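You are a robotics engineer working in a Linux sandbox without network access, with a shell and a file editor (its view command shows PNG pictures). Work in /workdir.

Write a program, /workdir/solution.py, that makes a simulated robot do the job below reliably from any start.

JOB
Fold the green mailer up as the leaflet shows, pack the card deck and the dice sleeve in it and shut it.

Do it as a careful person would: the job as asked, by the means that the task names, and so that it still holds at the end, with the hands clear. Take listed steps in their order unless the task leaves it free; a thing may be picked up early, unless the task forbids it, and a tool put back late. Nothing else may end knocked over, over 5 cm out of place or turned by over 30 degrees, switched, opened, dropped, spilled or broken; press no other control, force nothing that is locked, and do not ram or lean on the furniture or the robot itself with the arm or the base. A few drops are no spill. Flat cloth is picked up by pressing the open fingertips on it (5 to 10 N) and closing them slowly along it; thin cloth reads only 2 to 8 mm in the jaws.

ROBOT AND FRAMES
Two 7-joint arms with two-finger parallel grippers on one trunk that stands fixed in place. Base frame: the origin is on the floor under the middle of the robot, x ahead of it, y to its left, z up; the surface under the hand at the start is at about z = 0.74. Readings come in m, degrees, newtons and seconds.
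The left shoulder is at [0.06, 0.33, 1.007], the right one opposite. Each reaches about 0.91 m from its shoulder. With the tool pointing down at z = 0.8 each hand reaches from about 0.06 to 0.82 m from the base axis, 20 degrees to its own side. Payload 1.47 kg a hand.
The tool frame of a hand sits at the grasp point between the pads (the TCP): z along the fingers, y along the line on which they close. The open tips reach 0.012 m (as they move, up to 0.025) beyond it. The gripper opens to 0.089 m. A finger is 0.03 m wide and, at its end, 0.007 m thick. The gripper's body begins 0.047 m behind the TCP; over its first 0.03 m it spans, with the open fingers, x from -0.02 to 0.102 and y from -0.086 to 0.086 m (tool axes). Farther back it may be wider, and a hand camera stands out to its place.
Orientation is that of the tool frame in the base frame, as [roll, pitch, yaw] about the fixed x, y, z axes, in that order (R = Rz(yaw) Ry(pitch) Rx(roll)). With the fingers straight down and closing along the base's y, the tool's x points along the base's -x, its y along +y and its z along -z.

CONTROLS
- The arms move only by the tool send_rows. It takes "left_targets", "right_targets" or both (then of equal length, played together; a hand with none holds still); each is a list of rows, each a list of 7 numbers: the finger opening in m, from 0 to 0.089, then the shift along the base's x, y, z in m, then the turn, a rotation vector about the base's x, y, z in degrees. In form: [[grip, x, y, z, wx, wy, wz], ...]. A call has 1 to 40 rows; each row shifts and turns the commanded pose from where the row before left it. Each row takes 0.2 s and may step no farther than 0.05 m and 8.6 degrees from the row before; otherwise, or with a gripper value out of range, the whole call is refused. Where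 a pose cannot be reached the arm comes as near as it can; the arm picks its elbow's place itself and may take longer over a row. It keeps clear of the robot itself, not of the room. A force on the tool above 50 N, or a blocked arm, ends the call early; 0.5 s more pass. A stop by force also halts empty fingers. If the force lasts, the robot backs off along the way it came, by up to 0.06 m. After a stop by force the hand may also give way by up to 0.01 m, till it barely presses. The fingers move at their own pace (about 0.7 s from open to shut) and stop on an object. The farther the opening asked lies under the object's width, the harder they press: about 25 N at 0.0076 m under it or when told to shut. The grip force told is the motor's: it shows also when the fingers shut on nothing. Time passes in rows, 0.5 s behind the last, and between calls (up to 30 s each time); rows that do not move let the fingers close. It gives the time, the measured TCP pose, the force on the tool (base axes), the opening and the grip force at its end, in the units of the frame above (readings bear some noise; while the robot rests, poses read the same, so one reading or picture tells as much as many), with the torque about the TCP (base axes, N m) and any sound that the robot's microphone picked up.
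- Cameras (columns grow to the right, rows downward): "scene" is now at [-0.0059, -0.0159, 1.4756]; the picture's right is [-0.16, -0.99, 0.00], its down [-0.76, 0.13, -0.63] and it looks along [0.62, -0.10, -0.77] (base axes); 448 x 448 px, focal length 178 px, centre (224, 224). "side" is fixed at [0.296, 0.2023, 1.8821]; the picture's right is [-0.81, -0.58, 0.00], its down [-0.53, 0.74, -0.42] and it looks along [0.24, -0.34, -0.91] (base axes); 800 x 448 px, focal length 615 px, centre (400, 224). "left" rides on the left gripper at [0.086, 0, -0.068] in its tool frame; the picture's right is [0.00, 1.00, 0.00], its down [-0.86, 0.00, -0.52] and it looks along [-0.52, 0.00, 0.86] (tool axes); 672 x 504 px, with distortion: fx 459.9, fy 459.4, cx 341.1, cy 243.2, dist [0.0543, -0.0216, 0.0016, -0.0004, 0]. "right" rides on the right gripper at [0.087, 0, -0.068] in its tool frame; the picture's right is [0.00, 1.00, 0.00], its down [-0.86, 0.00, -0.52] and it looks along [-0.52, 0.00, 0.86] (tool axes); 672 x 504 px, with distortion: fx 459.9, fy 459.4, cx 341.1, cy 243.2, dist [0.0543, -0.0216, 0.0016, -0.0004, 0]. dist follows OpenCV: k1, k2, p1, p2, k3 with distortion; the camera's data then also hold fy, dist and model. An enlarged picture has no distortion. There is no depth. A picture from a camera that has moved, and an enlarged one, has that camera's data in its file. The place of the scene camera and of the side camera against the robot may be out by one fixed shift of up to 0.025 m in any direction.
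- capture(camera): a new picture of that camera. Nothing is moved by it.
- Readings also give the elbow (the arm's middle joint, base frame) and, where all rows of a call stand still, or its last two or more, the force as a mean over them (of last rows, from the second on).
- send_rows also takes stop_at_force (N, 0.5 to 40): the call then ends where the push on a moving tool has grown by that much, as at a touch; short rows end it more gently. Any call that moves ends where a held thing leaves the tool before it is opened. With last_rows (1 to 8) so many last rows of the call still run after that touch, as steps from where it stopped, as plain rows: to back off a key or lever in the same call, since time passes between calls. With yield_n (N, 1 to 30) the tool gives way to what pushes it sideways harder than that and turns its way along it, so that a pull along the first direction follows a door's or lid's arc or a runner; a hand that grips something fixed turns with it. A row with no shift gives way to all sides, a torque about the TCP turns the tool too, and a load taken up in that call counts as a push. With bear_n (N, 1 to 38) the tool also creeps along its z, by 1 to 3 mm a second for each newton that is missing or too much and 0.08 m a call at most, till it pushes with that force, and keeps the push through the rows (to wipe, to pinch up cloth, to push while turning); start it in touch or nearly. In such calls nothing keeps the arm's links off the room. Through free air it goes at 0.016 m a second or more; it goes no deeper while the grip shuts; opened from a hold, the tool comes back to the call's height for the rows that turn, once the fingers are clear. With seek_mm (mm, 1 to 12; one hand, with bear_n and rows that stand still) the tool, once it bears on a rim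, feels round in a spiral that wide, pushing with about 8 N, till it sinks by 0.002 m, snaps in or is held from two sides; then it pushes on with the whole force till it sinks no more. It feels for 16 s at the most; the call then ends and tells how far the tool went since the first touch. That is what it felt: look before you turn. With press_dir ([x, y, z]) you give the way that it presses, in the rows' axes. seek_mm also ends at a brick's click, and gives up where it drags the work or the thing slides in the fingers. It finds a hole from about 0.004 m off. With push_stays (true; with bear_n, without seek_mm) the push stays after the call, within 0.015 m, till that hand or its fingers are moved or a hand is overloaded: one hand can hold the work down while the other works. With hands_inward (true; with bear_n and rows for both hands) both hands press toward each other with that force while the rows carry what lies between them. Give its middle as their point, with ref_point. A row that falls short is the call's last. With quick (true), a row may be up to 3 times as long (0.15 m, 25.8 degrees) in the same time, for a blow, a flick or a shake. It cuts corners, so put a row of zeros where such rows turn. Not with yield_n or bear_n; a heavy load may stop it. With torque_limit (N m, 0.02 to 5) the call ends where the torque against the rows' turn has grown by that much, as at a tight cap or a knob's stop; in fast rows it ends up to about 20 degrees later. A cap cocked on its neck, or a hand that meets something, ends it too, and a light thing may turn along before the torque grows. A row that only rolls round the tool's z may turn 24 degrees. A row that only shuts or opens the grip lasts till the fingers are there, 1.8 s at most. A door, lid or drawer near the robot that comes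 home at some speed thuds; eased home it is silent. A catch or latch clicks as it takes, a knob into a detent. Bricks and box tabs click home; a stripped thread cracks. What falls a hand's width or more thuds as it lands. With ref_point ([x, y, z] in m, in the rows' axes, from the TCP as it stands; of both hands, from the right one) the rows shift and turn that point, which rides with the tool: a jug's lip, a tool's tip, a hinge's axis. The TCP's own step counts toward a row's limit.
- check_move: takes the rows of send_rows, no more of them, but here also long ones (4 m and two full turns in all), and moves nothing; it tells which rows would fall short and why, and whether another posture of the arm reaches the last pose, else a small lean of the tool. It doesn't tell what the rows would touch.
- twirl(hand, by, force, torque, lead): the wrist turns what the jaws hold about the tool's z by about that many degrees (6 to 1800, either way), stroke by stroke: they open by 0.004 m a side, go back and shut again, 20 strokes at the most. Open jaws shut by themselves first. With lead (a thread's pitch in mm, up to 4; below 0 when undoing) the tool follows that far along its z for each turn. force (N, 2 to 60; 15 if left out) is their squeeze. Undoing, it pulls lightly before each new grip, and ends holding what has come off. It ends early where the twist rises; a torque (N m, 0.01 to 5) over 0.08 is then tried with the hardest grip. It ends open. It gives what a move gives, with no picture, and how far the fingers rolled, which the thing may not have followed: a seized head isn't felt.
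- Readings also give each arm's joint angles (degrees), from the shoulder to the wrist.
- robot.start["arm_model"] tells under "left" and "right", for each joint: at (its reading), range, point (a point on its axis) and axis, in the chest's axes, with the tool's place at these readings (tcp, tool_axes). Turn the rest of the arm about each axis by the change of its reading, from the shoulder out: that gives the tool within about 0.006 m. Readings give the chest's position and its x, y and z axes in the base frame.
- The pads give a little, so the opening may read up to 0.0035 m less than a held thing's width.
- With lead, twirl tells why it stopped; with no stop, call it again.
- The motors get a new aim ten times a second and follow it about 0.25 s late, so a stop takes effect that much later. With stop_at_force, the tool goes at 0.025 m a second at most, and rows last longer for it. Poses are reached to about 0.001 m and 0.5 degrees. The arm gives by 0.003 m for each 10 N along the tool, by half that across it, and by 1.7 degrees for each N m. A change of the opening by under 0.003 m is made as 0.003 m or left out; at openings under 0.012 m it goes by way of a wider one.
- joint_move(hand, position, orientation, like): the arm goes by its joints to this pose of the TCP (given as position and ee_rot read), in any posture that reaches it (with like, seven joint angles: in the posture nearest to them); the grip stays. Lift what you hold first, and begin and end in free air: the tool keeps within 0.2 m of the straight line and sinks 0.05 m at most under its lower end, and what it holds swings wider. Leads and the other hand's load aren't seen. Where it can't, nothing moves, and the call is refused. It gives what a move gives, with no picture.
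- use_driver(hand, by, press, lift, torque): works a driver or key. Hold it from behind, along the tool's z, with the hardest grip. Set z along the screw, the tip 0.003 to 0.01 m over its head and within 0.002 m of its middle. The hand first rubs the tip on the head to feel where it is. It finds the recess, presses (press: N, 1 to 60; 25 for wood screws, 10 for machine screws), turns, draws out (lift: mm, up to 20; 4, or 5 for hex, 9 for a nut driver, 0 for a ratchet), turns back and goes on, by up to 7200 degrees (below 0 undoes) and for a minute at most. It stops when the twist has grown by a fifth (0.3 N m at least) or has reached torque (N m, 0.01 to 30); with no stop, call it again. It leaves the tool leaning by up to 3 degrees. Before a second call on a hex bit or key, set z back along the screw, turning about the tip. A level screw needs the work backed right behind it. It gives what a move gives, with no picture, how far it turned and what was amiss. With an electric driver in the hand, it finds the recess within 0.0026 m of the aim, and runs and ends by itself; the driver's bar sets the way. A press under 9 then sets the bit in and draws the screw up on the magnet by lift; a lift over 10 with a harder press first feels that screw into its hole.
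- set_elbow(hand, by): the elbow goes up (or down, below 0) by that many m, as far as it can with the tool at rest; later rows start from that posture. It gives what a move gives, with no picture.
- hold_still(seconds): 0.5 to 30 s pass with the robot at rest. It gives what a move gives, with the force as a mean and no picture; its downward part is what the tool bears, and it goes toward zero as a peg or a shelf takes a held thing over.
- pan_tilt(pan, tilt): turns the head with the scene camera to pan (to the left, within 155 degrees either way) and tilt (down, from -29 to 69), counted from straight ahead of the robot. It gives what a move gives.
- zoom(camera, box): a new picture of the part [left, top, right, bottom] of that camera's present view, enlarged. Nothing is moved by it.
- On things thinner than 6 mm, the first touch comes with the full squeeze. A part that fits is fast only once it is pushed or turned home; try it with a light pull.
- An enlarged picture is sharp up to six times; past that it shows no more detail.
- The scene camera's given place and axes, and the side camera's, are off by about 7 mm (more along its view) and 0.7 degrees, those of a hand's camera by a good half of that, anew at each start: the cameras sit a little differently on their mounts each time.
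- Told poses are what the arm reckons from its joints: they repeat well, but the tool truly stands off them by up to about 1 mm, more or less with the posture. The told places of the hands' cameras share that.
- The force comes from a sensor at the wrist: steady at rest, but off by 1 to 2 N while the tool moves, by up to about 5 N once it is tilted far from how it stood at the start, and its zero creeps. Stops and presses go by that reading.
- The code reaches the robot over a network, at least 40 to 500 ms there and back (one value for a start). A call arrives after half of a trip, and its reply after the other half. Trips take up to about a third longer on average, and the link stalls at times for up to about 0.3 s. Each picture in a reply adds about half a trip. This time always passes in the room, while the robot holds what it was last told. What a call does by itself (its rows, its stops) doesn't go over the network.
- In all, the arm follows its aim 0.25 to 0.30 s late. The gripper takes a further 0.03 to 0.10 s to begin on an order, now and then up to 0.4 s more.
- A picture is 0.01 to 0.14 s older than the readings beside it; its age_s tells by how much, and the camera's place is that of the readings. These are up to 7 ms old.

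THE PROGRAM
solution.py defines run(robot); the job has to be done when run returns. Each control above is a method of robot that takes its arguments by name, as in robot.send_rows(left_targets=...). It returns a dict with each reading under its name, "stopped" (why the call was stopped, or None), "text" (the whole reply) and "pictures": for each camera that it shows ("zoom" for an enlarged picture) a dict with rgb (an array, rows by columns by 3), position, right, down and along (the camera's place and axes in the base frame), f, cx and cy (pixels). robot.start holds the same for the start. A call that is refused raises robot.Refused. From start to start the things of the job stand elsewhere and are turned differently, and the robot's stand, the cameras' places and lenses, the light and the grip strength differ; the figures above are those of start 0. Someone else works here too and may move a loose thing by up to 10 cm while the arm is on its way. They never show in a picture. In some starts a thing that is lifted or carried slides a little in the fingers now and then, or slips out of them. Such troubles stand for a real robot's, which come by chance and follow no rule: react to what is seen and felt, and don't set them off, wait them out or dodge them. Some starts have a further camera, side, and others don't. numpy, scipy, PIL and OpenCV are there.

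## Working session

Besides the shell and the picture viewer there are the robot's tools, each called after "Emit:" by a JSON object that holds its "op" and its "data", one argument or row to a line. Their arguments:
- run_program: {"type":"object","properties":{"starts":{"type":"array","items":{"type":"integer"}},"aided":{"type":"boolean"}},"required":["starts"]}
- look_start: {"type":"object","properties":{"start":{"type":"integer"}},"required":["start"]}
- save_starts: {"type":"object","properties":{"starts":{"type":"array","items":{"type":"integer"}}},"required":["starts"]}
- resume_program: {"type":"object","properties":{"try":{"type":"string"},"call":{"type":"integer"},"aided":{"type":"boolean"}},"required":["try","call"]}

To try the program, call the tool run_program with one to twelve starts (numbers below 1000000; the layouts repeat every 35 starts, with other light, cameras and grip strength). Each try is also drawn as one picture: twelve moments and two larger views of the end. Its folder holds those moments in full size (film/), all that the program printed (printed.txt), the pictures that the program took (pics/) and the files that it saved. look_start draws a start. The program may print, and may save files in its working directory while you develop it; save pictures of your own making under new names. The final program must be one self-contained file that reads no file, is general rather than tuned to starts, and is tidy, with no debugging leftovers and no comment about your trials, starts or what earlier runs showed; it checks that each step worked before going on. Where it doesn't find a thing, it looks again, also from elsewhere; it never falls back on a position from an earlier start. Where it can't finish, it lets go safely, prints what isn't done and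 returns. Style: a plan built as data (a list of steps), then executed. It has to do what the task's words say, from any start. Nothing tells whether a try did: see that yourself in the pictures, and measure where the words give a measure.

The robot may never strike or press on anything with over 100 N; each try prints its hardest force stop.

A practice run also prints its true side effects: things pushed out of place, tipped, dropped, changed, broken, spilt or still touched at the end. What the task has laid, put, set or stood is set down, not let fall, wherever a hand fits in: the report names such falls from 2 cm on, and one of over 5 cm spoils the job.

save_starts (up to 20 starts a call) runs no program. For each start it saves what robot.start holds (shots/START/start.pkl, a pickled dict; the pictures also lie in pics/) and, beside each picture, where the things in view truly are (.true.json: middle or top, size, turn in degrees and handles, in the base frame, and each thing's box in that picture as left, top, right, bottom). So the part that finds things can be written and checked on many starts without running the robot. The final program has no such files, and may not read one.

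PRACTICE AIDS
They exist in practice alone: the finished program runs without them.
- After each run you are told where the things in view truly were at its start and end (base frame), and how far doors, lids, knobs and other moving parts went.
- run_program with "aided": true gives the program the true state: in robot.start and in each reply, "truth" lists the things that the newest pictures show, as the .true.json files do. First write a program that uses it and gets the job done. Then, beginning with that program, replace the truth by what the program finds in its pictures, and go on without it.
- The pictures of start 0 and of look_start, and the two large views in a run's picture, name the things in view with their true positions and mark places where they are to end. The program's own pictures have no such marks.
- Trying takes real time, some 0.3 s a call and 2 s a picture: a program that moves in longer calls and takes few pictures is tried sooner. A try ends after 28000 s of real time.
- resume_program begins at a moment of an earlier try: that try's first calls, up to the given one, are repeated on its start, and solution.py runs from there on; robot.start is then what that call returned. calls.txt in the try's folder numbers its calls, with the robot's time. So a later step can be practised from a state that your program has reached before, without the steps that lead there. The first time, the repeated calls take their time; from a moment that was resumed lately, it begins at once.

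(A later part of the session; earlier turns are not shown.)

Emit:
{"op": "run_program", "data": {
  "starts": [38,40,41,42,43,44,45,70,74,83],
  "aided": true
}}

```text
start 38: the program ran to its end; ended at 1086 s after 568 calls; force stops 0; side effects: none; picture: runs/056_start38/film.png
truly, at the start (base frame, m): green mailer middle [0.569, 0.037, 0.741], turned -44.0 degrees; card deck middle [0.535, 0.336, 0.749], turned -151.0 degrees; green mailer inside top [0.572, 0.04, 0.742], turned -44.0 degrees; dice sleeve middle [0.514, -0.221, 0.751], turned -42.0 degrees; green mailer left inner wall middle [0.433, 0.167, 0.741], turned to -0.0 degrees (shut 90.0, open 0.0); green mailer left wall top middle [0.456, 0.144, 0.741], turned to -0.0 degrees (shut 90.0, open 0.0); green mailer left outer wall middle [0.48, 0.122, 0.741], turned to -0.0 degrees (shut 90.0, open 0.0); green mailer front wall middle [0.511, -0.024, 0.741], turned to 0.0 degrees (shut 90.0, open 0.0); green mailer left back ear middle [0.545, 0.175, 0.741], turned to 0.0 degrees (shut 90.0, open 0.0); green mailer right front ear middle [0.593, -0.1, 0.741], turned to -0.0 degrees (shut 90.0, open 0.0); green mailer left front ear middle [0.431, 0.055, 0.741], turned to -0.0 degrees (shut 90.0, open 0.0); green mailer left lid wing middle [0.609, 0.233, 0.741], turned to 0.0 degrees (shut 90.0, open 0.0); green mailer right outer wall middle [0.657, -0.047, 0.741], turned to -0.0 degrees (shut 90.0, open 0.0); green mailer right wall top middle [0.681, -0.07, 0.741], turned to 0.0 degrees (shut 90.0, open 0.0); green mailer back wall middle [0.627, 0.099, 0.741], turned to -0.0 degrees (shut 90.0, open 0.0); green mailer right inner wall middle [0.705, -0.092, 0.741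], turned to 0.0 degrees (shut 90.0, open 0.0)
truly, at the end (base frame, m): green mailer middle [0.515, 0.004, 0.741], turned -90.0 degrees; card deck middle [0.516, 0.005, 0.751], turned 89.0 degrees; green mailer inside top [0.519, 0.004, 0.742], turned -90.0 degrees; dice sleeve middle [0.501, 0.005, 0.772], turned -90.0 degrees; green mailer left wall top middle [0.515, 0.093, 0.803], turned to 87.7 degrees (shut 90.0, open 0.0); green mailer right wall top middle [0.514, -0.084, 0.803], turned to 91.0 degrees (shut 90.0, open 0.0); green mailer left outer wall middle [0.515, 0.095, 0.772], turned to 89.6 degrees (shut 90.0, open 0.0); green mailer right outer wall middle [0.514, -0.087, 0.772], turned to 89.6 degrees (shut 90.0, open 0.0); green mailer left inner wall middle [0.515, 0.091, 0.773], turned to 92.3 degrees (shut 90.0, open 0.0); green mailer left lid wing middle [0.515, 0.083, 0.778], turned to 98.5 degrees (shut 90.0, open 0.0); green mailer left front ear middle [0.484, 0.093, 0.771], turned to 89.5 degrees (shut 90.0, open 0.0); green mailer right inner wall middle [0.514, -0.082, 0.772], turned to 89.1 degrees (shut 90.0, open 0.0); green mailer left back ear middle [0.544, 0.093, 0.77], turned to 89.5 degrees (shut 90.0, open 0.0); green mailer right front ear middle [0.484, -0.084, 0.771], turned to 89.5 degrees (shut 90.0, open 0.0); green mailer right lid wing middle [0.514, -0.073, 0.778], turned to 103.2 degrees (shut 90.0, open 0.0); green mailer right back ear middle [0.544, -0.084, 0.77], turned to 89.5 degrees (shut 90.0, open 0.0)
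truly, parts that move: green mailer left inner wall turns from 90 (shut) to 0 (open) degrees: -0 at the start, -0 to 93.4 on the way, 92.3 at the end; green mailer left wall top turns from 90 (shut) to 0 (open) degrees: -0 at the start, -0 to 104 on the way, 87.7 at the end; green mailer left outer wall turns from 90 (shut) to 0 (open) degrees: -0 at the start, -0 to 90.4 on the way, 89.6 at the end; green mailer front wall turns from 90 (shut) to 0 (open) degrees: 0 at the start, 0 to 145.7 on the way, 89.4 at the end; green mailer left back ear turns from 90 (shut) to 0 (open) degrees: 0 at the start, -1.2 to 153.7 on the way, 89.5 at the end; green mailer right front ear turns from 90 (shut) to 0 (open) degrees: -0 at the start, -9.7 to 166.4 on the way, 89.5 at the end; green mailer left front ear turns from 90 (shut) to 0 (open) degrees: -0 at the start, -9.7 to 168.4 on the way, 89.5 at the end; green mailer left lid wing turns from 90 (shut) to 0 (open) degrees: 0 at the start, 0 to 172 on the way, 98.5 at the end

start 40: the program ran to its end; ended at 1073 s after 545 calls; force stops 0; side effects: none; picture: runs/056_start40/film.png
truly, at the start (base frame, m): green mailer middle [0.576, -0.162, 0.741], turned -14.0 degrees; card deck middle [0.63, 0.289, 0.749], turned -174.0 degrees; green mailer inside top [0.577, -0.158, 0.742], turned -14.0 degrees; dice sleeve middle [0.5, -0.395, 0.751], turned 54.0 degrees; green mailer left front ear middle [0.447, -0.215, 0.741], turned to -0.0 degrees (shut 90.0, open 0.0); green mailer left wall top middle [0.425, -0.124, 0.741], turned to -0.0 degrees (shut 90.0, open 0.0); green mailer left inner wall middle [0.393, -0.116, 0.741], turned to -0.0 degrees (shut 90.0, open 0.0); green mailer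 left outer wall middle [0.458, -0.132, 0.741], turned to -0.0 degrees (shut 90.0, open 0.0); green mailer left lid wing middle [0.515, 0.028, 0.741], turned to 0.0 degrees (shut 90.0, open 0.0); green mailer front wall middle [0.555, -0.244, 0.741], turned to 0.0 degrees (shut 90.0, open 0.0); green mailer left back ear middle [0.488, -0.054, 0.741], turned to 0.0 degrees (shut 90.0, open 0.0); green mailer lid middle [0.617, 0.001, 0.741], turned to -0.0 degrees (shut 90.0, open 0.0); green mailer tuck flap middle [0.636, 0.079, 0.741], turned to -0.0 degrees (shut 90.0, open 0.0); green mailer back wall middle [0.597, -0.08, 0.741], turned to -0.0 degrees (shut 90.0, open 0.0); green mailer right front ear middle [0.664, -0.27, 0.741], turned to -0.0 degrees (shut 90.0, open 0.0); green mailer right outer wall middle [0.694, -0.192, 0.741], turned to -0.0 degrees (shut 90.0, open 0.0)
truly, at the end (base frame, m): green mailer middle [0.511, 0.003, 0.741], turned -91.0 degrees; card deck middle [0.512, 0.004, 0.751], turned 90.0 degrees; green mailer inside top [0.515, 0.003, 0.742], turned -91.0 degrees; dice sleeve middle [0.496, 0.004, 0.772], turned 90.0 degrees; green mailer left wall top middle [0.512, 0.091, 0.803], turned to 90.4 degrees (shut 90.0, open 0.0); green mailer right wall top middle [0.51, -0.086, 0.803], turned to 89.5 degrees (shut 90.0, open 0.0); green mailer left outer wall middle [0.512, 0.094, 0.772], turned to 89.6 degrees (shut 90.0, open 0.0); green mailer right outer wall middle [0.509, -0.088, 0.772], turned to 89.6 degrees (shut 90.0, open 0.0); green mailer left inner wall middle [0.512, 0.089, 0.773], turned to 89.6 degrees (shut 90.0, open 0.0); green mailer left lid wing middle [0.512, 0.082, 0.778], turned to 98.9 degrees (shut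 90.0, open 0.0); green mailer left front ear middle [0.482, 0.092, 0.771], turned to 89.5 degrees (shut 90.0, open 0.0); green mailer right inner wall middle [0.51, -0.084, 0.773], turned to 90.5 degrees (shut 90.0, open 0.0); green mailer left back ear middle [0.541, 0.091, 0.77], turned to 89.5 degrees (shut 90.0, open 0.0); green mailer right back ear middle [0.539, -0.086, 0.77], turned to 89.5 degrees (shut 90.0, open 0.0); green mailer right lid wing middle [0.51, -0.074, 0.778], turned to 103.2 degrees (shut 90.0, open 0.0); green mailer right front ear middle [0.479, -0.085, 0.771], turned to 89.6 degrees (shut 90.0, open 0.0)
truly, parts that move: green mailer left front ear turns from 90 (shut) to 0 (open) degrees: -0 at the start, -9.6 to 166.4 on the way, 89.5 at the end; green mailer left wall top turns from 90 (shut) to 0 (open) degrees: -0 at the start, -0 to 103.7 on the way, 90.4 at the end; green mailer left inner wall turns from 90 (shut) to 0 (open) degrees: -0 at the start, -0 to 106.4 on the way, 89.6 at the end; green mailer left outer wall turns from 90 (shut) to 0 (open) degrees: -0 at the start, -0 to 90.4 on the way, 89.6 at the end; green mailer left lid wing turns from 90 (shut) to 0 (open) degrees: 0 at the start, 0 to 172 on the way, 98.9 at the end; green mailer front wall turns from 90 (shut) to 0 (open) degrees: 0 at the start, 0 to 145.7 on the way, 89.3 at the end; green mailer left back ear turns from 90 (shut) to 0 (open) degrees: 0 at the start, -1.2 to 153.1 on the way, 89.5 at the end; green mailer lid turns from 90 (shut) to 0 (open) degrees: -0 at the start, -0.7 to 91.2 on the way, 91.2 at the end

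start 41: the program ran to its end; ended at 1080 s after 567 calls; force stops 0; side effects: none; picture: runs/056_start41/film.png
truly, at the start (base frame, m): green mailer middle [0.5, 0.128, 0.741], turned -104.0 degrees; card deck middle [0.623, 0.431, 0.749], turned 98.0 degrees; green mailer inside top [0.504, 0.127, 0.742], turned -104.0 degrees; dice sleeve middle [0.417, -0.246, 0.751], turned -122.0 degrees; green mailer left inner wall middle [0.547, 0.31, 0.741], turned to 0.0 degrees (shut 90.0, open 0.0); green mailer left wall top middle [0.539, 0.278, 0.741], turned to 0.0 degrees (shut 90.0, open 0.0); green mailer left outer wall middle [0.53, 0.246, 0.741], turned to -0.0 degrees (shut 90.0, open 0.0); green mailer left back ear middle [0.608, 0.216, 0.741], turned to 0.0 degrees (shut 90.0, open 0.0); green mailer left front ear middle [0.448, 0.257, 0.741], turned to -0.0 degrees (shut 90.0, open 0.0); green mailer left lid wing middle [0.69, 0.188, 0.741], turned to 0.0 degrees (shut 90.0, open 0.0); green mailer right inner wall middle [0.453, -0.054, 0.741], turned to 0.0 degrees (shut 90.0, open 0.0); green mailer back wall middle [0.582, 0.107, 0.741], turned to -0.0 degrees (shut 90.0, open 0.0); green mailer right wall top middle [0.461, -0.022, 0.741], turned to 0.0 degrees (shut 90.0, open 0.0); green mailer front wall middle [0.418, 0.149, 0.741], turned to 0.0 degrees (shut 90.0, open 0.0); green mailer right outer wall middle [0.469, 0.01, 0.741], turned to -0.0 degrees (shut 90.0, open 0.0); green mailer right back ear middle [0.552, -0.001, 0.741], turned to 0.0 degrees (shut 90.0, open 0.0)
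truly, at the end (base frame, m): green mailer middle [0.513, 0.005, 0.741], turned -89.0 degrees; card deck middle [0.513, 0.009, 0.751], turned -90.0 degrees; green mailer inside top [0.517, 0.005, 0.742], turned -89.0 degrees; dice sleeve middle [0.502, -0.004, 0.772], turned -86.0 degrees; green mailer right wall top middle [0.514, -0.083, 0.803], turned to 89.8 degrees (shut 90.0, open 0.0); green mailer left wall top middle [0.511, 0.094, 0.803], turned to 87.9 degrees (shut 90.0, open 0.0); green mailer right outer wall middle [0.515, -0.086, 0.772], turned to 89.6 degrees (shut 90.0, open 0.0); green mailer left outer wall middle [0.511, 0.096, 0.772], turned to 89.6 degrees (shut 90.0, open 0.0); green mailer right inner wall middle [0.514, -0.081, 0.773], turned to 90.5 degrees (shut 90.0, open 0.0); green mailer left inner wall middle [0.511, 0.091, 0.773], turned to 92.1 degrees (shut 90.0, open 0.0); green mailer right front ear middle [0.484, -0.084, 0.771], turned to 89.7 degrees (shut 90.0, open 0.0); green mailer left lid wing middle [0.511, 0.084, 0.778], turned to 98.3 degrees (shut 90.0, open 0.0); green mailer right lid wing middle [0.514, -0.072, 0.778], turned to 103.2 degrees (shut 90.0, open 0.0); green mailer left back ear middle [0.54, 0.094, 0.77], turned to 89.5 degrees (shut 90.0, open 0.0); green mailer right back ear middle [0.544, -0.083, 0.77], turned to 89.5 degrees (shut 90.0, open 0.0); green mailer left front ear middle [0.481, 0.093, 0.771], turned to 89.5 degrees (shut 90.0, open 0.0)
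truly, parts that move: green mailer left inner wall turns from 90 (shut) to 0 (open) degrees: 0 at the start, 0 to 106.8 on the way, 92.1 at the end; green mailer left wall top turns from 90 (shut) to 0 (open) degrees: 0 at the start, 0 to 103.7 on the way, 87.9 at the end; green mailer left outer wall turns from 90 (shut) to 0 (open) degrees: -0 at the start, -0 to 90.4 on the way, 89.6 at the end; green mailer left back ear turns from 90 (shut) to 0 (open) degrees: 0 at the start, -1.2 to 154.4 on the way, 89.5 at the end; green mailer left front ear turns from 90 (shut) to 0 (open) degrees: -0 at the start, -9.9 to 165.6 on the way, 89.5 at the end; green mailer left lid wing turns from 90 (shut) to 0 (open) degrees: 0 at the start, 0 to 172 on the way, 98.3 at the end; green mailer right inner wall turns from 90 (shut) to 0 (open) degrees: 0 at the start, 0 to 106.5 on the way, 90.5 at the end; green mailer back wall turns from 90 (shut) to 0 (open) degrees: -0 at the start, -0.6 to 144.2 on the way, 90.9 at the end

start 42: the program ran to its end; ended at 1054 s after 591 calls; force stops 0; side effects: none; picture: runs/056_start42/film.png
truly, at the start (base frame, m): green mailer middle [0.58, 0.007, 0.741], turned -33.0 degrees; card deck middle [0.424, 0.299, 0.749], turned -15.0 degrees; green mailer inside top [0.583, 0.01, 0.742], turned -33.0 degrees; dice sleeve middle [0.576, -0.261, 0.751], turned -136.0 degrees; green mailer front wall middle [0.535, -0.064, 0.741], turned to 0.0 degrees (shut 90.0, open 0.0); green mailer right front ear middle [0.629, -0.124, 0.741], turned to -0.0 degrees (shut 90.0, open 0.0); green mailer left front ear middle [0.441, -0.002, 0.741], turned to -0.0 degrees (shut 90.0, open 0.0); green mailer right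 outer wall middle [0.683, -0.06, 0.741], turned to -0.0 degrees (shut 90.0, open 0.0); green mailer left inner wall middle [0.423, 0.109, 0.741], turned to 0.0 degrees (shut 90.0, open 0.0); green mailer left outer wall middle [0.478, 0.073, 0.741], turned to -0.0 degrees (shut 90.0, open 0.0); green mailer right wall top middle [0.711, -0.078, 0.741], turned to 0.0 degrees (shut 90.0, open 0.0); green mailer left wall top middle [0.45, 0.091, 0.741], turned to 0.0 degrees (shut 90.0, open 0.0); green mailer left back ear middle [0.532, 0.137, 0.741], turned to 0.0 degrees (shut 90.0, open 0.0); green mailer right inner wall middle [0.738, -0.096, 0.741], turned to 0.0 degrees (shut 90.0, open 0.0); green mailer left lid wing middle [0.584, 0.206, 0.741], turned to 0.0 degrees (shut 90.0, open 0.0); green mailer back wall middle [0.626, 0.078, 0.741], turned to -0.0 degrees (shut 90.0, open 0.0)
truly, at the end (base frame, m): green mailer middle [0.511, -0.001, 0.741], turned -87.0 degrees; card deck middle [0.492, 0.129, 0.749], turned -83.0 degrees; green mailer inside top [0.515, -0.001, 0.742], turned -87.0 degrees; dice sleeve middle [0.471, -0.409, 0.751], turned -135.0 degrees; green mailer left lid wing middle [0.56, 0.107, 0.856], turned to 1.0 degrees (shut 90.0, open 0.0); green mailer right lid wing middle [0.57, -0.104, 0.856], turned to 0.0 degrees (shut 90.0, open 0.0); green mailer tuck flap middle [0.566, 0.002, 0.936], turned to -0.0 degrees (shut 90.0, open 0.0); green mailer left wall top middle [0.507, 0.088, 0.803], turned to 96.9 degrees (shut 90.0, open 0.0); green mailer right wall top middle [0.515, -0.089, 0.803], turned to 88.4 degrees (shut 90.0, open 0.0); green mailer left outer wall middle [0.506, 0.09, 0.772], turned to 89.6 degrees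 (shut 90.0, open 0.0); green mailer right outer wall middle [0.515, -0.092, 0.772], turned to 89.6 degrees (shut 90.0, open 0.0); green mailer left back ear middle [0.537, 0.089, 0.77], turned to 89.5 degrees (shut 90.0, open 0.0); green mailer left inner wall middle [0.507, 0.086, 0.772], turned to 83.5 degrees (shut 90.0, open 0.0); green mailer right inner wall middle [0.515, -0.087, 0.773], turned to 92.0 degrees (shut 90.0, open 0.0); green mailer right front ear middle [0.485, -0.091, 0.77], turned to 89.5 degrees (shut 90.0, open 0.0); green mailer left front ear middle [0.477, 0.086, 0.77], turned to 89.5 degrees (shut 90.0, open 0.0)
truly, parts that move: green mailer front wall turns from 90 (shut) to 0 (open) degrees: 0 at the start, 0 to 145.8 on the way, 90.1 at the end; green mailer right front ear turns from 90 (shut) to 0 (open) degrees: -0 at the start, -9.9 to 167.7 on the way, 89.5 at the end; green mailer left front ear turns from 90 (shut) to 0 (open) degrees: -0 at the start, -9.9 to 167 on the way, 89.5 at the end; green mailer right outer wall turns from 90 (shut) to 0 (open) degrees: -0 at the start, -0 to 90.4 on the way, 89.6 at the end; green mailer left inner wall turns from 90 (shut) to 0 (open) degrees: 0 at the start, 0 to 104.2 on the way, 83.5 at the end; green mailer left outer wall turns from 90 (shut) to 0 (open) degrees: -0 at the start, -0 to 90.4 on the way, 89.6 at the end; green mailer right wall top turns from 90 (shut) to 0 (open) degrees: 0 at the start, 0 to 103.5 on the way, 88.4 at the end; green mailer left wall top turns from 90 (shut) to 0 (open) degrees: 0 at the start, 0 to 103.8 on the way, 96.9 at the end

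start 43: the program ran to its end; ended at 1106 s after 589 calls; force stops 0; side effects: none; picture: runs/056_start43/film.png
truly, at the start (base frame, m): green mailer middle [0.5, -0.068, 0.741], turned -154.0 degrees; card deck middle [0.467, 0.182, 0.749], turned -117.0 degrees; green mailer inside top [0.502, -0.071, 0.742], turned -154.0 degrees; dice sleeve middle [0.441, -0.356, 0.751], turned -31.0 degrees; green mailer front wall middle [0.464, 0.008, 0.741], turned to 0.0 degrees (shut 90.0, open 0.0); green mailer left front ear middle [0.566, 0.055, 0.741], turned to -0.0 degrees (shut 90.0, open 0.0); green mailer right front ear middle [0.364, -0.041, 0.741], turned to -0.0 degrees (shut 90.0, open 0.0); green mailer left outer wall middle [0.61, -0.015, 0.741], turned to -0.0 degrees (shut 90.0, open 0.0); green mailer left wall top middle [0.64, -0.001, 0.741], turned to 0.0 degrees (shut 90.0, open 0.0); green mailer right back ear middle [0.435, -0.191, 0.741], turned to 0.0 degrees (shut 90.0, open 0.0); green mailer right lid wing middle [0.478, -0.266, 0.741], turned to 0.0 degrees (shut 90.0, open 0.0); green mailer right outer wall middle [0.39, -0.12, 0.741], turned to -0.0 degrees (shut 90.0, open 0.0); green mailer right inner wall middle [0.331, -0.149, 0.741], turned to -0.0 degrees (shut 90.0, open 0.0); green mailer right wall top middle [0.36, -0.135, 0.741], turned to -0.0 degrees (shut 90.0, open 0.0); green mailer left inner wall middle [0.67, 0.013, 0.741], turned to 0.0 degrees (shut 90.0, open 0.0); green mailer back wall middle [0.537, -0.144, 0.741], turned to -0.0 degrees (shut 90.0, open 0.0)
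truly, at the end (base frame, m): green mailer middle [0.514, 0.004, 0.741], turned -93.0 degrees; card deck middle [0.517, 0.0, 0.751], turned 88.0 degrees; green mailer inside top [0.518, 0.004, 0.742], turned -93.0 degrees; dice sleeve middle [0.502, 0.009, 0.772], turned 88.0 degrees; green mailer left wall top middle [0.52, 0.093, 0.803], turned to 89.5 degrees (shut 90.0, open 0.0); green mailer right wall top middle [0.509, -0.084, 0.803], turned to 88.3 degrees (shut 90.0, open 0.0); green mailer left outer wall middle [0.52, 0.095, 0.772], turned to 89.6 degrees (shut 90.0, open 0.0); green mailer right outer wall middle [0.509, -0.086, 0.772], turned to 89.6 degrees (shut 90.0, open 0.0); green mailer left front ear middle [0.49, 0.095, 0.771], turned to 89.5 degrees (shut 90.0, open 0.0); green mailer left inner wall middle [0.52, 0.091, 0.773], turned to 90.6 degrees (shut 90.0, open 0.0); green mailer left lid wing middle [0.519, 0.083, 0.778], turned to 98.4 degrees (shut 90.0, open 0.0); green mailer right inner wall middle [0.509, -0.082, 0.773], turned to 91.8 degrees (shut 90.0, open 0.0); green mailer right back ear middle [0.538, -0.086, 0.77], turned to 89.5 degrees (shut 90.0, open 0.0); green mailer right lid wing middle [0.51, -0.073, 0.778], turned to 103.2 degrees (shut 90.0, open 0.0); green mailer left back ear middle [0.549, 0.091, 0.77], turned to 89.5 degrees (shut 90.0, open 0.0); green mailer right front ear middle [0.479, -0.082, 0.771], turned to 89.5 degrees (shut 90.0, open 0.0)
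truly, parts that move: green mailer front wall turns from 90 (shut) to 0 (open) degrees: 0 at the start, 0 to 145.8 on the way, 89.3 at the end; green mailer left front ear turns from 90 (shut) to 0 (open) degrees: -0 at the start, -9.9 to 165.7 on the way, 89.5 at the end; green mailer right front ear turns from 90 (shut) to 0 (open) degrees: -0 at the start, -9.9 to 167.3 on the way, 89.5 at the end; green mailer left outer wall turns from 90 (shut) to 0 (open) degrees: -0 at the start, -0 to 90.4 on the way, 89.6 at the end; green mailer left wall top turns from 90 (shut) to 0 (open) degrees: 0 at the start, 0 to 103.9 on the way, 89.5 at the end; green mailer right back ear turns from 90 (shut) to 0 (open) degrees: 0 at the start, -34.7 to 153.1 on the way, 89.5 at the end; green mailer right lid wing turns from 90 (shut) to 0 (open) degrees: 0 at the start, 0 to 172 on the way, 103.2 at the end; green mailer right outer wall turns from 90 (shut) to 0 (open) degrees: -0 at the start, -0 to 90.4 on the way, 89.6 at the end

start 44: the program ran to its end; ended at 736 s after 384 calls; force stops 0; side effects: none; picture: runs/056_start44/film.png
truly, at the start (base frame, m): green mailer middle [0.491, -0.104, 0.741], turned -6.0 degrees; card deck middle [0.463, 0.361, 0.749], turned 125.0 degrees; green mailer inside top [0.492, -0.1, 0.742], turned -6.0 degrees; dice sleeve middle [0.448, -0.285, 0.751], turned -37.0 degrees; green mailer left lid wing middle [0.403, 0.074, 0.741], turned to 0.0 degrees (shut 90.0, open 0.0); green mailer tuck flap middle [0.516, 0.142, 0.741], turned to -0.0 degrees (shut 90.0, open 0.0); green mailer lid middle [0.508, 0.063, 0.741], turned to -0.0 degrees (shut 90.0, open 0.0); green mailer left front ear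 middle [0.372, -0.176, 0.741], turned to -0.0 degrees (shut 90.0, open 0.0); green mailer front wall middle [0.483, -0.188, 0.741], turned to 0.0 degrees (shut 90.0, open 0.0); green mailer left back ear middle [0.388, -0.011, 0.741], turned to 0.0 degrees (shut 90.0, open 0.0); green mailer back wall middle [0.5, -0.02, 0.741], turned to -0.0 degrees (shut 90.0, open 0.0); green mailer left outer wall middle [0.37, -0.092, 0.741], turned to -0.0 degrees (shut 90.0, open 0.0); green mailer left wall top middle [0.337, -0.089, 0.741], turned to -0.0 degrees (shut 90.0, open 0.0); green mailer right lid wing middle [0.613, 0.053, 0.741], turned to 0.0 degrees (shut 90.0, open 0.0); green mailer left inner wall middle [0.304, -0.086, 0.741], turned to -0.0 degrees (shut 90.0, open 0.0); green mailer right front ear middle [0.594, -0.198, 0.741], turned to -0.0 degrees (shut 90.0, open 0.0)
truly, at the end (base frame, m): green mailer middle [0.531, -0.084, 0.741], turned -64.0 degrees; card deck middle [0.471, 0.409, 0.749], turned 125.0 degrees; green mailer inside top [0.535, -0.082, 0.742], turned -64.0 degrees; dice sleeve middle [0.46, -0.403, 0.751], turned -36.0 degrees; green mailer left lid wing middle [0.559, 0.047, 0.853], turned to 0.9 degrees (shut 90.0, open 0.0); green mailer tuck flap middle [0.623, -0.04, 0.93], turned to 0.0 degrees (shut 90.0, open 0.0); green mailer right inner wall middle [0.589, -0.204, 0.796], turned to 13.0 degrees (shut 90.0, open 0.0); green mailer right lid wing middle [0.651, -0.144, 0.853], turned to 0.0 degrees (shut 90.0, open 0.0); green mailer right wall top middle [0.595, -0.217, 0.766], turned to 81.9 degrees (shut 90.0, open 0.0); green mailer left inner wall middle [0.45, 0.086, 0.743], turned to 1.1 degrees (shut 90.0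, open 0.0); green mailer lid middle [0.605, -0.049, 0.852], turned to -0.5 degrees (shut 90.0, open 0.0); green mailer left back ear middle [0.526, 0.014, 0.775], turned to 84.2 degrees (shut 90.0, open 0.0); green mailer right front ear middle [0.541, -0.176, 0.771], turned to 92.1 degrees (shut 90.0, open 0.0); green mailer left wall top middle [0.464, 0.056, 0.742], turned to 1.1 degrees (shut 90.0, open 0.0); green mailer right outer wall middle [0.583, -0.192, 0.753], turned to 21.8 degrees (shut 90.0, open 0.0); green mailer left outer wall middle [0.478, 0.026, 0.741], turned to 0.5 degrees (shut 90.0, open 0.0)
truly, parts that move: green mailer left lid wing turns from 90 (shut) to 0 (open) degrees: 0 at the start, 0 to 0.9 on the way, 0.9 at the end; green mailer tuck flap turns from 90 (shut) to 0 (open) degrees: -0 at the start, -0 to -0 on the way, 0 at the end; green mailer lid turns from 90 (shut) to 0 (open) degrees: -0 at the start, -0.6 to 0.9 on the way, -0.5 at the end; green mailer left front ear turns from 90 (shut) to 0 (open) degrees: -0 at the start, -9.8 to 165.9 on the way, 90.5 at the end; green mailer front wall turns from 90 (shut) to 0 (open) degrees: 0 at the start, 0 to 145.7 on the way, 87.6 at the end; green mailer left back ear turns from 90 (shut) to 0 (open) degrees: 0 at the start, -1.2 to 154.3 on the way, 84.2 at the end; green mailer back wall turns from 90 (shut) to 0 (open) degrees: -0 at the start, -0.7 to 145.3 on the way, 76 at the end; green mailer left outer wall turns from 90 (shut) to 0 (open) degrees: -0 at the start, -0 to 7.3 on the way, 0.5 at the end

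start 45: the program ran to its end; ended at 1077 s after 570 calls; force stops 0; side effects: none; picture: runs/056_start45/film.png
truly, at the start (base frame, m): green mailer middle [0.562, -0.161, 0.741], turned -133.0 degrees; card deck middle [0.529, 0.178, 0.749], turned 24.0 degrees; green mailer inside top [0.565, -0.164, 0.742], turned -133.0 degrees; dice sleeve middle [0.508, -0.378, 0.751], turned 73.0 degrees; green mailer right inner wall middle [0.434, -0.3, 0.741], turned to 0.0 degrees (shut 90.0, open 0.0); green mailer right wall top middle [0.456, -0.276, 0.741], turned to 0.0 degrees (shut 90.0, open 0.0); green mailer right outer wall middle [0.479, -0.251, 0.741], turned to -0.0 degrees (shut 90.0, open 0.0); green mailer right back ear middle [0.547, -0.3, 0.741], turned to 0.0 degrees (shut 90.0, open 0.0); green mailer right front ear middle [0.425, -0.188, 0.741], turned to -0.0 degrees (shut 90.0, open 0.0); green mailer right lid wing middle [0.614, -0.354, 0.741], turned to 0.0 degrees (shut 90.0, open 0.0); green mailer back wall middle [0.624, -0.219, 0.741], turned to -0.0 degrees (shut 90.0, open 0.0); green mailer front wall middle [0.5, -0.104, 0.741], turned to 0.0 degrees (shut 90.0, open 0.0); green mailer left front ear middle [0.576, -0.023, 0.741], turned to -0.0 degrees (shut 90.0, open 0.0); green mailer lid middle [0.685, -0.275, 0.741], turned to -0.0 degrees (shut 90.0, open 0.0); green mailer tuck flap middle [0.744, -0.33, 0.741], turned to -0.0 degrees (shut 90.0, open 0.0); green mailer left outer wall middle [0.644, -0.072, 0.741], turned to -0.0 degrees (shut 90.0, open 0.0)
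truly, at the end (base frame, m): green mailer middle [0.515, 0.004, 0.741], turned -88.0 degrees; card deck middle [0.517, 0.008, 0.751], turned -90.0 degrees; green mailer inside top [0.519, 0.004, 0.742], turned -88.0 degrees; dice sleeve middle [0.504, 0.001, 0.772], turned 93.0 degrees; green mailer left wall top middle [0.513, 0.092, 0.803], turned to 87.8 degrees (shut 90.0, open 0.0); green mailer right wall top middle [0.518, -0.085, 0.803], turned to 89.5 degrees (shut 90.0, open 0.0); green mailer left outer wall middle [0.513, 0.094, 0.772], turned to 89.6 degrees (shut 90.0, open 0.0); green mailer right outer wall middle [0.518, -0.087, 0.772], turned to 89.6 degrees (shut 90.0, open 0.0); green mailer left inner wall middle [0.513, 0.09, 0.773], turned to 92.2 degrees (shut 90.0, open 0.0); green mailer left lid wing middle [0.513, 0.083, 0.778], turned to 98.5 degrees (shut 90.0, open 0.0); green mailer right inner wall middle [0.518, -0.083, 0.773], turned to 90.8 degrees (shut 90.0, open 0.0); green mailer left back ear middle [0.542, 0.093, 0.77], turned to 89.5 degrees (shut 90.0, open 0.0); green mailer right front ear middle [0.488, -0.086, 0.771], turned to 89.6 degrees (shut 90.0, open 0.0); green mailer left front ear middle [0.482, 0.091, 0.771], turned to 89.5 degrees (shut 90.0, open 0.0); green mailer right lid wing middle [0.517, -0.074, 0.778], turned to 103.2 degrees (shut 90.0, open 0.0); green mailer right back ear middle [0.547, -0.084, 0.77], turned to 89.5 degrees (shut 90.0, open 0.0)
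truly, parts that move: green mailer right inner wall turns from 90 (shut) to 0 (open) degrees: 0 at the start, 0 to 94.7 on the way, 90.8 at the end; green mailer right wall top turns from 90 (shut) to 0 (open) degrees: 0 at the start, 0 to 103.4 on the way, 89.5 at the end; green mailer right outer wall turns from 90 (shut) to 0 (open) degrees: -0 at the start, -0 to 90.4 on the way, 89.6 at the end; green mailer right back ear turns from 90 (shut) to 0 (open) degrees: 0 at the start, -34.5 to 152.8 on the way, 89.5 at the end; green mailer right front ear turns from 90 (shut) to 0 (open) degrees: -0 at the start, -10.3 to 166.5 on the way, 89.6 at the end; green mailer right lid wing turns from 90 (shut) to 0 (open) degrees: 0 at the start, 0 to 172 on the way, 103.2 at the end; green mailer back wall turns from 90 (shut) to 0 (open) degrees: -0 at the start, -0.6 to 145.7 on the way, 91.2 at the end; green mailer front wall turns from 90 (shut) to 0 (open) degrees: 0 at the start, 0 to 146 on the way, 89.2 at the end

start 70: the program ran to its end; ended at 1027 s after 548 calls; force stops 0; side effects: none; picture: runs/056_start70/film.png
truly, at the start (base frame, m): green mailer middle [0.528, -0.086, 0.741], turned -117.0 degrees; card deck middle [0.695, 0.146, 0.749], turned 143.0 degrees; green mailer inside top [0.532, -0.088, 0.742], turned -117.0 degrees; dice sleeve middle [0.56, -0.461, 0.751], turned 1.0 degrees; green mailer right inner wall middle [0.443, -0.254, 0.741], turned to 0.0 degrees (shut 90.0, open 0.0); green mailer right wall top middle [0.458, -0.224, 0.741], turned to 0.0 degrees (shut 90.0, open 0.0); green mailer left front ear middle [0.506, 0.051, 0.741], turned to -0.0 degrees (shut 90.0, open 0.0); green mailer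 right back ear middle [0.551, -0.223, 0.741], turned to 0.0 degrees (shut 90.0, open 0.0); green mailer right outer wall middle [0.473, -0.195, 0.741], turned to -0.0 degrees (shut 90.0, open 0.0); green mailer right lid wing middle [0.631, -0.257, 0.741], turned to 0.0 degrees (shut 90.0, open 0.0); green mailer front wall middle [0.453, -0.048, 0.741], turned to 0.0 degrees (shut 90.0, open 0.0); green mailer left outer wall middle [0.584, 0.023, 0.741], turned to -0.0 degrees (shut 90.0, open 0.0); green mailer left wall top middle [0.599, 0.052, 0.741], turned to 0.0 degrees (shut 90.0, open 0.0); green mailer left inner wall middle [0.614, 0.081, 0.741], turned to 0.0 degrees (shut 90.0, open 0.0); green mailer right front ear middle [0.404, -0.148, 0.741], turned to -0.0 degrees (shut 90.0, open 0.0); green mailer left back ear middle [0.653, -0.024, 0.741], turned to 0.0 degrees (shut 90.0, open 0.0)
truly, at the end (base frame, m): green mailer middle [0.513, 0.002, 0.741], turned -92.0 degrees; card deck middle [0.514, 0.003, 0.751], turned 88.0 degrees; green mailer inside top [0.517, 0.002, 0.742], turned -92.0 degrees; dice sleeve middle [0.498, 0.007, 0.772], turned 88.0 degrees; green mailer right wall top middle [0.51, -0.087, 0.803], turned to 91.1 degrees (shut 90.0, open 0.0); green mailer left wall top middle [0.515, 0.09, 0.803], turned to 88.6 degrees (shut 90.0, open 0.0); green mailer right outer wall middle [0.51, -0.089, 0.772], turned to 89.6 degrees (shut 90.0, open 0.0); green mailer left outer wall middle [0.515, 0.093, 0.772], turned to 89.6 degrees (shut 90.0, open 0.0); green mailer right inner wall middle [0.51, -0.084, 0.772], turned to 89.0 degrees (shut 90.0, open 0.0); green mailer left inner wall middle [0.515, 0.088, 0.773], turned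 to 91.4 degrees (shut 90.0, open 0.0); green mailer right back ear middle [0.54, -0.088, 0.77], turned to 89.5 degrees (shut 90.0, open 0.0); green mailer right lid wing middle [0.51, -0.075, 0.778], turned to 103.2 degrees (shut 90.0, open 0.0); green mailer left front ear middle [0.485, 0.091, 0.771], turned to 89.5 degrees (shut 90.0, open 0.0); green mailer left lid wing middle [0.515, 0.081, 0.778], turned to 98.6 degrees (shut 90.0, open 0.0); green mailer right front ear middle [0.48, -0.086, 0.771], turned to 89.5 degrees (shut 90.0, open 0.0); green mailer left back ear middle [0.544, 0.09, 0.77], turned to 89.5 degrees (shut 90.0, open 0.0)
truly, parts that move: green mailer right inner wall turns from 90 (shut) to 0 (open) degrees: 0 at the start, 0 to 99.9 on the way, 89 at the end; green mailer right wall top turns from 90 (shut) to 0 (open) degrees: 0 at the start, 0 to 103.5 on the way, 91.1 at the end; green mailer left front ear turns from 90 (shut) to 0 (open) degrees: -0 at the start, -10 to 167.7 on the way, 89.5 at the end; green mailer right back ear turns from 90 (shut) to 0 (open) degrees: 0 at the start, -35 to 155.7 on the way, 89.5 at the end; green mailer right outer wall turns from 90 (shut) to 0 (open) degrees: -0 at the start, -0 to 90.4 on the way, 89.6 at the end; green mailer right lid wing turns from 90 (shut) to 0 (open) degrees: 0 at the start, 0 to 172 on the way, 103.2 at the end; green mailer front wall turns from 90 (shut) to 0 (open) degrees: 0 at the start, 0 to 145.8 on the way, 89.4 at the end; green mailer left outer wall turns from 90 (shut) to 0 (open) degrees: -0 at the start, -0 to 90.4 on the way, 89.6 at the end

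start 74: the program ran to its end; ended at 1036 s after 569 calls; force stops 0; side effects: none; picture: runs/056_start74/film.png
truly, at the start (base frame, m): green mailer middle [0.574, 0.037, 0.741], turned -148.0 degrees; card deck middle [0.614, 0.297, 0.749], turned 94.0 degrees; green mailer inside top [0.576, 0.034, 0.742], turned -148.0 degrees; dice sleeve middle [0.623, -0.313, 0.751], turned 34.0 degrees; green mailer right inner wall middle [0.415, -0.063, 0.741], turned to 0.0 degrees (shut 90.0, open 0.0); green mailer right back ear middle [0.523, -0.093, 0.741], turned to 0.0 degrees (shut 90.0, open 0.0); green mailer right wall top middle [0.443, -0.045, 0.741], turned to 0.0 degrees (shut 90.0, open 0.0); green mailer right lid wing middle [0.574, -0.162, 0.741], turned to 0.0 degrees (shut 90.0, open 0.0); green mailer right outer wall middle [0.471, -0.028, 0.741], turned to -0.0 degrees (shut 90.0, open 0.0); green mailer right front ear middle [0.435, 0.048, 0.741], turned to -0.0 degrees (shut 90.0, open 0.0); green mailer back wall middle [0.619, -0.035, 0.741], turned to -0.0 degrees (shut 90.0, open 0.0); green mailer lid middle [0.663, -0.105, 0.741], turned to -0.0 degrees (shut 90.0, open 0.0); green mailer tuck flap middle [0.706, -0.173, 0.741], turned to -0.0 degrees (shut 90.0, open 0.0); green mailer front wall middle [0.529, 0.108, 0.741], turned to 0.0 degrees (shut 90.0, open 0.0)
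truly, at the end (base frame, m): green mailer middle [0.512, 0.003, 0.741], turned -91.0 degrees; card deck middle [0.514, 0.003, 0.751], turned -90.0 degrees; green mailer inside top [0.516, 0.003, 0.742], turned -91.0 degrees; dice sleeve middle [0.496, 0.003, 0.772], turned 90.0 degrees; green mailer right wall top middle [0.511, -0.086, 0.803], turned to 91.3 degrees (shut 90.0, open 0.0); green mailer left wall top middle [0.512, 0.091, 0.803], turned to 90.9 degrees (shut 90.0, open 0.0); green mailer right outer wall middle [0.511, -0.088, 0.772], turned to 89.6 degrees (shut 90.0, open 0.0); green mailer left outer wall middle [0.513, 0.094, 0.772], turned to 89.6 degrees (shut 90.0, open 0.0); green mailer right inner wall middle [0.511, -0.084, 0.772], turned to 88.8 degrees (shut 90.0, open 0.0); green mailer left inner wall middle [0.512, 0.089, 0.772], turned to 89.1 degrees (shut 90.0, open 0.0); green mailer left lid wing middle [0.512, 0.082, 0.778], turned to 98.2 degrees (shut 90.0, open 0.0); green mailer left front ear middle [0.482, 0.092, 0.771], turned to 89.5 degrees (shut 90.0, open 0.0); green mailer right front ear middle [0.481, -0.086, 0.771], turned to 89.6 degrees (shut 90.0, open 0.0); green mailer right lid wing middle [0.511, -0.075, 0.778], turned to 103.2 degrees (shut 90.0, open 0.0); green mailer right back ear middle [0.54, -0.086, 0.77], turned to 89.5 degrees (shut 90.0, open 0.0); green mailer left back ear middle [0.542, 0.091, 0.77], turned to 89.5 degrees (shut 90.0, open 0.0)
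truly, parts that move: green mailer right inner wall turns from 90 (shut) to 0 (open) degrees: 0 at the start, 0 to 106.8 on the way, 88.8 at the end; green mailer right back ear turns from 90 (shut) to 0 (open) degrees: 0 at the start, -34.5 to 153 on the way, 89.5 at the end; green mailer right wall top turns from 90 (shut) to 0 (open) degrees: 0 at the start, 0 to 103.6 on the way, 91.3 at the end; green mailer right lid wing turns from 90 (shut) to 0 (open) degrees: 0 at the start, 0 to 172 on the way, 103.2 at the end; green mailer right outer wall turns from 90 (shut) to 0 (open) degrees: -0 at the start, -0 to 90.4 on the way, 89.6 at the end; green mailer right front ear turns from 90 (shut) to 0 (open) degrees: -0 at the start, -10.3 to 168.3 on the way, 89.6 at the end; green mailer back wall turns from 90 (shut) to 0 (open) degrees: -0 at the start, -0.7 to 144.6 on the way, 91 at the end; green mailer lid turns from 90 (shut) to 0 (open) degrees: -0 at the start, -0.6 to 91.3 on the way, 91.3 at the end

start 83: the program ran to its end; ended at 1095 s after 545 calls; force stops 0; side effects: none; picture: runs/056_start83/film.png
truly, at the start (base frame, m): green mailer middle [0.477, 0.025, 0.741], turned -73.0 degrees; card deck middle [0.431, 0.448, 0.749], turned -7.0 degrees; green mailer inside top [0.481, 0.026, 0.742], turned -73.0 degrees; dice sleeve middle [0.485, -0.284, 0.751], turned -112.0 degrees; green mailer right front ear middle [0.43, -0.106, 0.741], turned to -0.0 degrees (shut 90.0, open 0.0); green mailer left inner wall middle [0.423, 0.205, 0.741], turned to 0.0 degrees (shut 90.0, open 0.0); green mailer left wall top middle [0.432, 0.173, 0.741], turned to 0.0 degrees (shut 90.0, open 0.0); green mailer right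 outer wall middle [0.512, -0.092, 0.741], turned to -0.0 degrees (shut 90.0, open 0.0); green mailer right wall top middle [0.522, -0.124, 0.741], turned to 0.0 degrees (shut 90.0, open 0.0); green mailer right inner wall middle [0.532, -0.155, 0.741], turned to 0.0 degrees (shut 90.0, open 0.0); green mailer left back ear middle [0.524, 0.156, 0.741], turned to 0.0 degrees (shut 90.0, open 0.0); green mailer left outer wall middle [0.442, 0.142, 0.741], turned to -0.0 degrees (shut 90.0, open 0.0); green mailer front wall middle [0.397, 0.0, 0.741], turned to 0.0 degrees (shut 90.0, open 0.0); green mailer left lid wing middle [0.608, 0.175, 0.741], turned to 0.0 degrees (shut 90.0, open 0.0); green mailer right back ear middle [0.589, -0.058, 0.741], turned to 0.0 degrees (shut 90.0, open 0.0); green mailer left front ear middle [0.365, 0.108, 0.741], turned to -0.0 degrees (shut 90.0, open 0.0)
truly, at the end (base frame, m): green mailer middle [0.517, 0.002, 0.741], turned -90.0 degrees; card deck middle [0.521, 0.006, 0.751], turned -92.0 degrees; green mailer inside top [0.521, 0.002, 0.742], turned -90.0 degrees; green mailer right wall top middle [0.517, -0.087, 0.803], turned to 89.6 degrees (shut 90.0, open 0.0); green mailer left wall top middle [0.516, 0.091, 0.803], turned to 89.0 degrees (shut 90.0, open 0.0); green mailer right outer wall middle [0.517, -0.089, 0.772], turned to 89.6 degrees (shut 90.0, open 0.0); green mailer left outer wall middle [0.516, 0.093, 0.772], turned to 89.6 degrees (shut 90.0, open 0.0); green mailer right inner wall middle [0.517, -0.084, 0.773], turned to 90.7 degrees (shut 90.0, open 0.0); green mailer left inner wall middle [0.516, 0.088, 0.773], turned to 91.0 degrees (shut 90.0, open 0.0); green mailer left lid wing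 middle [0.516, 0.081, 0.778], turned to 98.9 degrees (shut 90.0, open 0.0); green mailer right front ear middle [0.487, -0.087, 0.771], turned to 89.6 degrees (shut 90.0, open 0.0); green mailer right lid wing middle [0.517, -0.075, 0.778], turned to 103.2 degrees (shut 90.0, open 0.0); green mailer left front ear middle [0.486, 0.091, 0.771], turned to 89.5 degrees (shut 90.0, open 0.0); green mailer right back ear middle [0.546, -0.086, 0.77], turned to 89.5 degrees (shut 90.0, open 0.0); green mailer left back ear middle [0.546, 0.091, 0.77], turned to 89.5 degrees (shut 90.0, open 0.0); green mailer lid middle [0.516, 0.002, 0.801], turned to 91.0 degrees (shut 90.0, open 0.0)
truly, parts that move: green mailer right front ear turns from 90 (shut) to 0 (open) degrees: -0 at the start, -9.7 to 165.6 on the way, 89.6 at the end; green mailer left inner wall turns from 90 (shut) to 0 (open) degrees: 0 at the start, 0 to 106.6 on the way, 91 at the end; green mailer left wall top turns from 90 (shut) to 0 (open) degrees: 0 at the start, 0 to 103.7 on the way, 89 at the end; green mailer right outer wall turns from 90 (shut) to 0 (open) degrees: -0 at the start, -0 to 90.4 on the way, 89.6 at the end; green mailer right wall top turns from 90 (shut) to 0 (open) degrees: 0 at the start, 0 to 103.5 on the way, 89.6 at the end; green mailer right inner wall turns from 90 (shut) to 0 (open) degrees: 0 at the start, 0 to 106.4 on the way, 90.7 at the end; green mailer left back ear turns from 90 (shut) to 0 (open) degrees: 0 at the start, -1.2 to 155.3 on the way, 89.5 at the end; green mailer left outer wall turns from 90 (shut) to 0 (open) degrees: -0 at the start, -0 to 90.4 on the way, 89.6 at the end
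```

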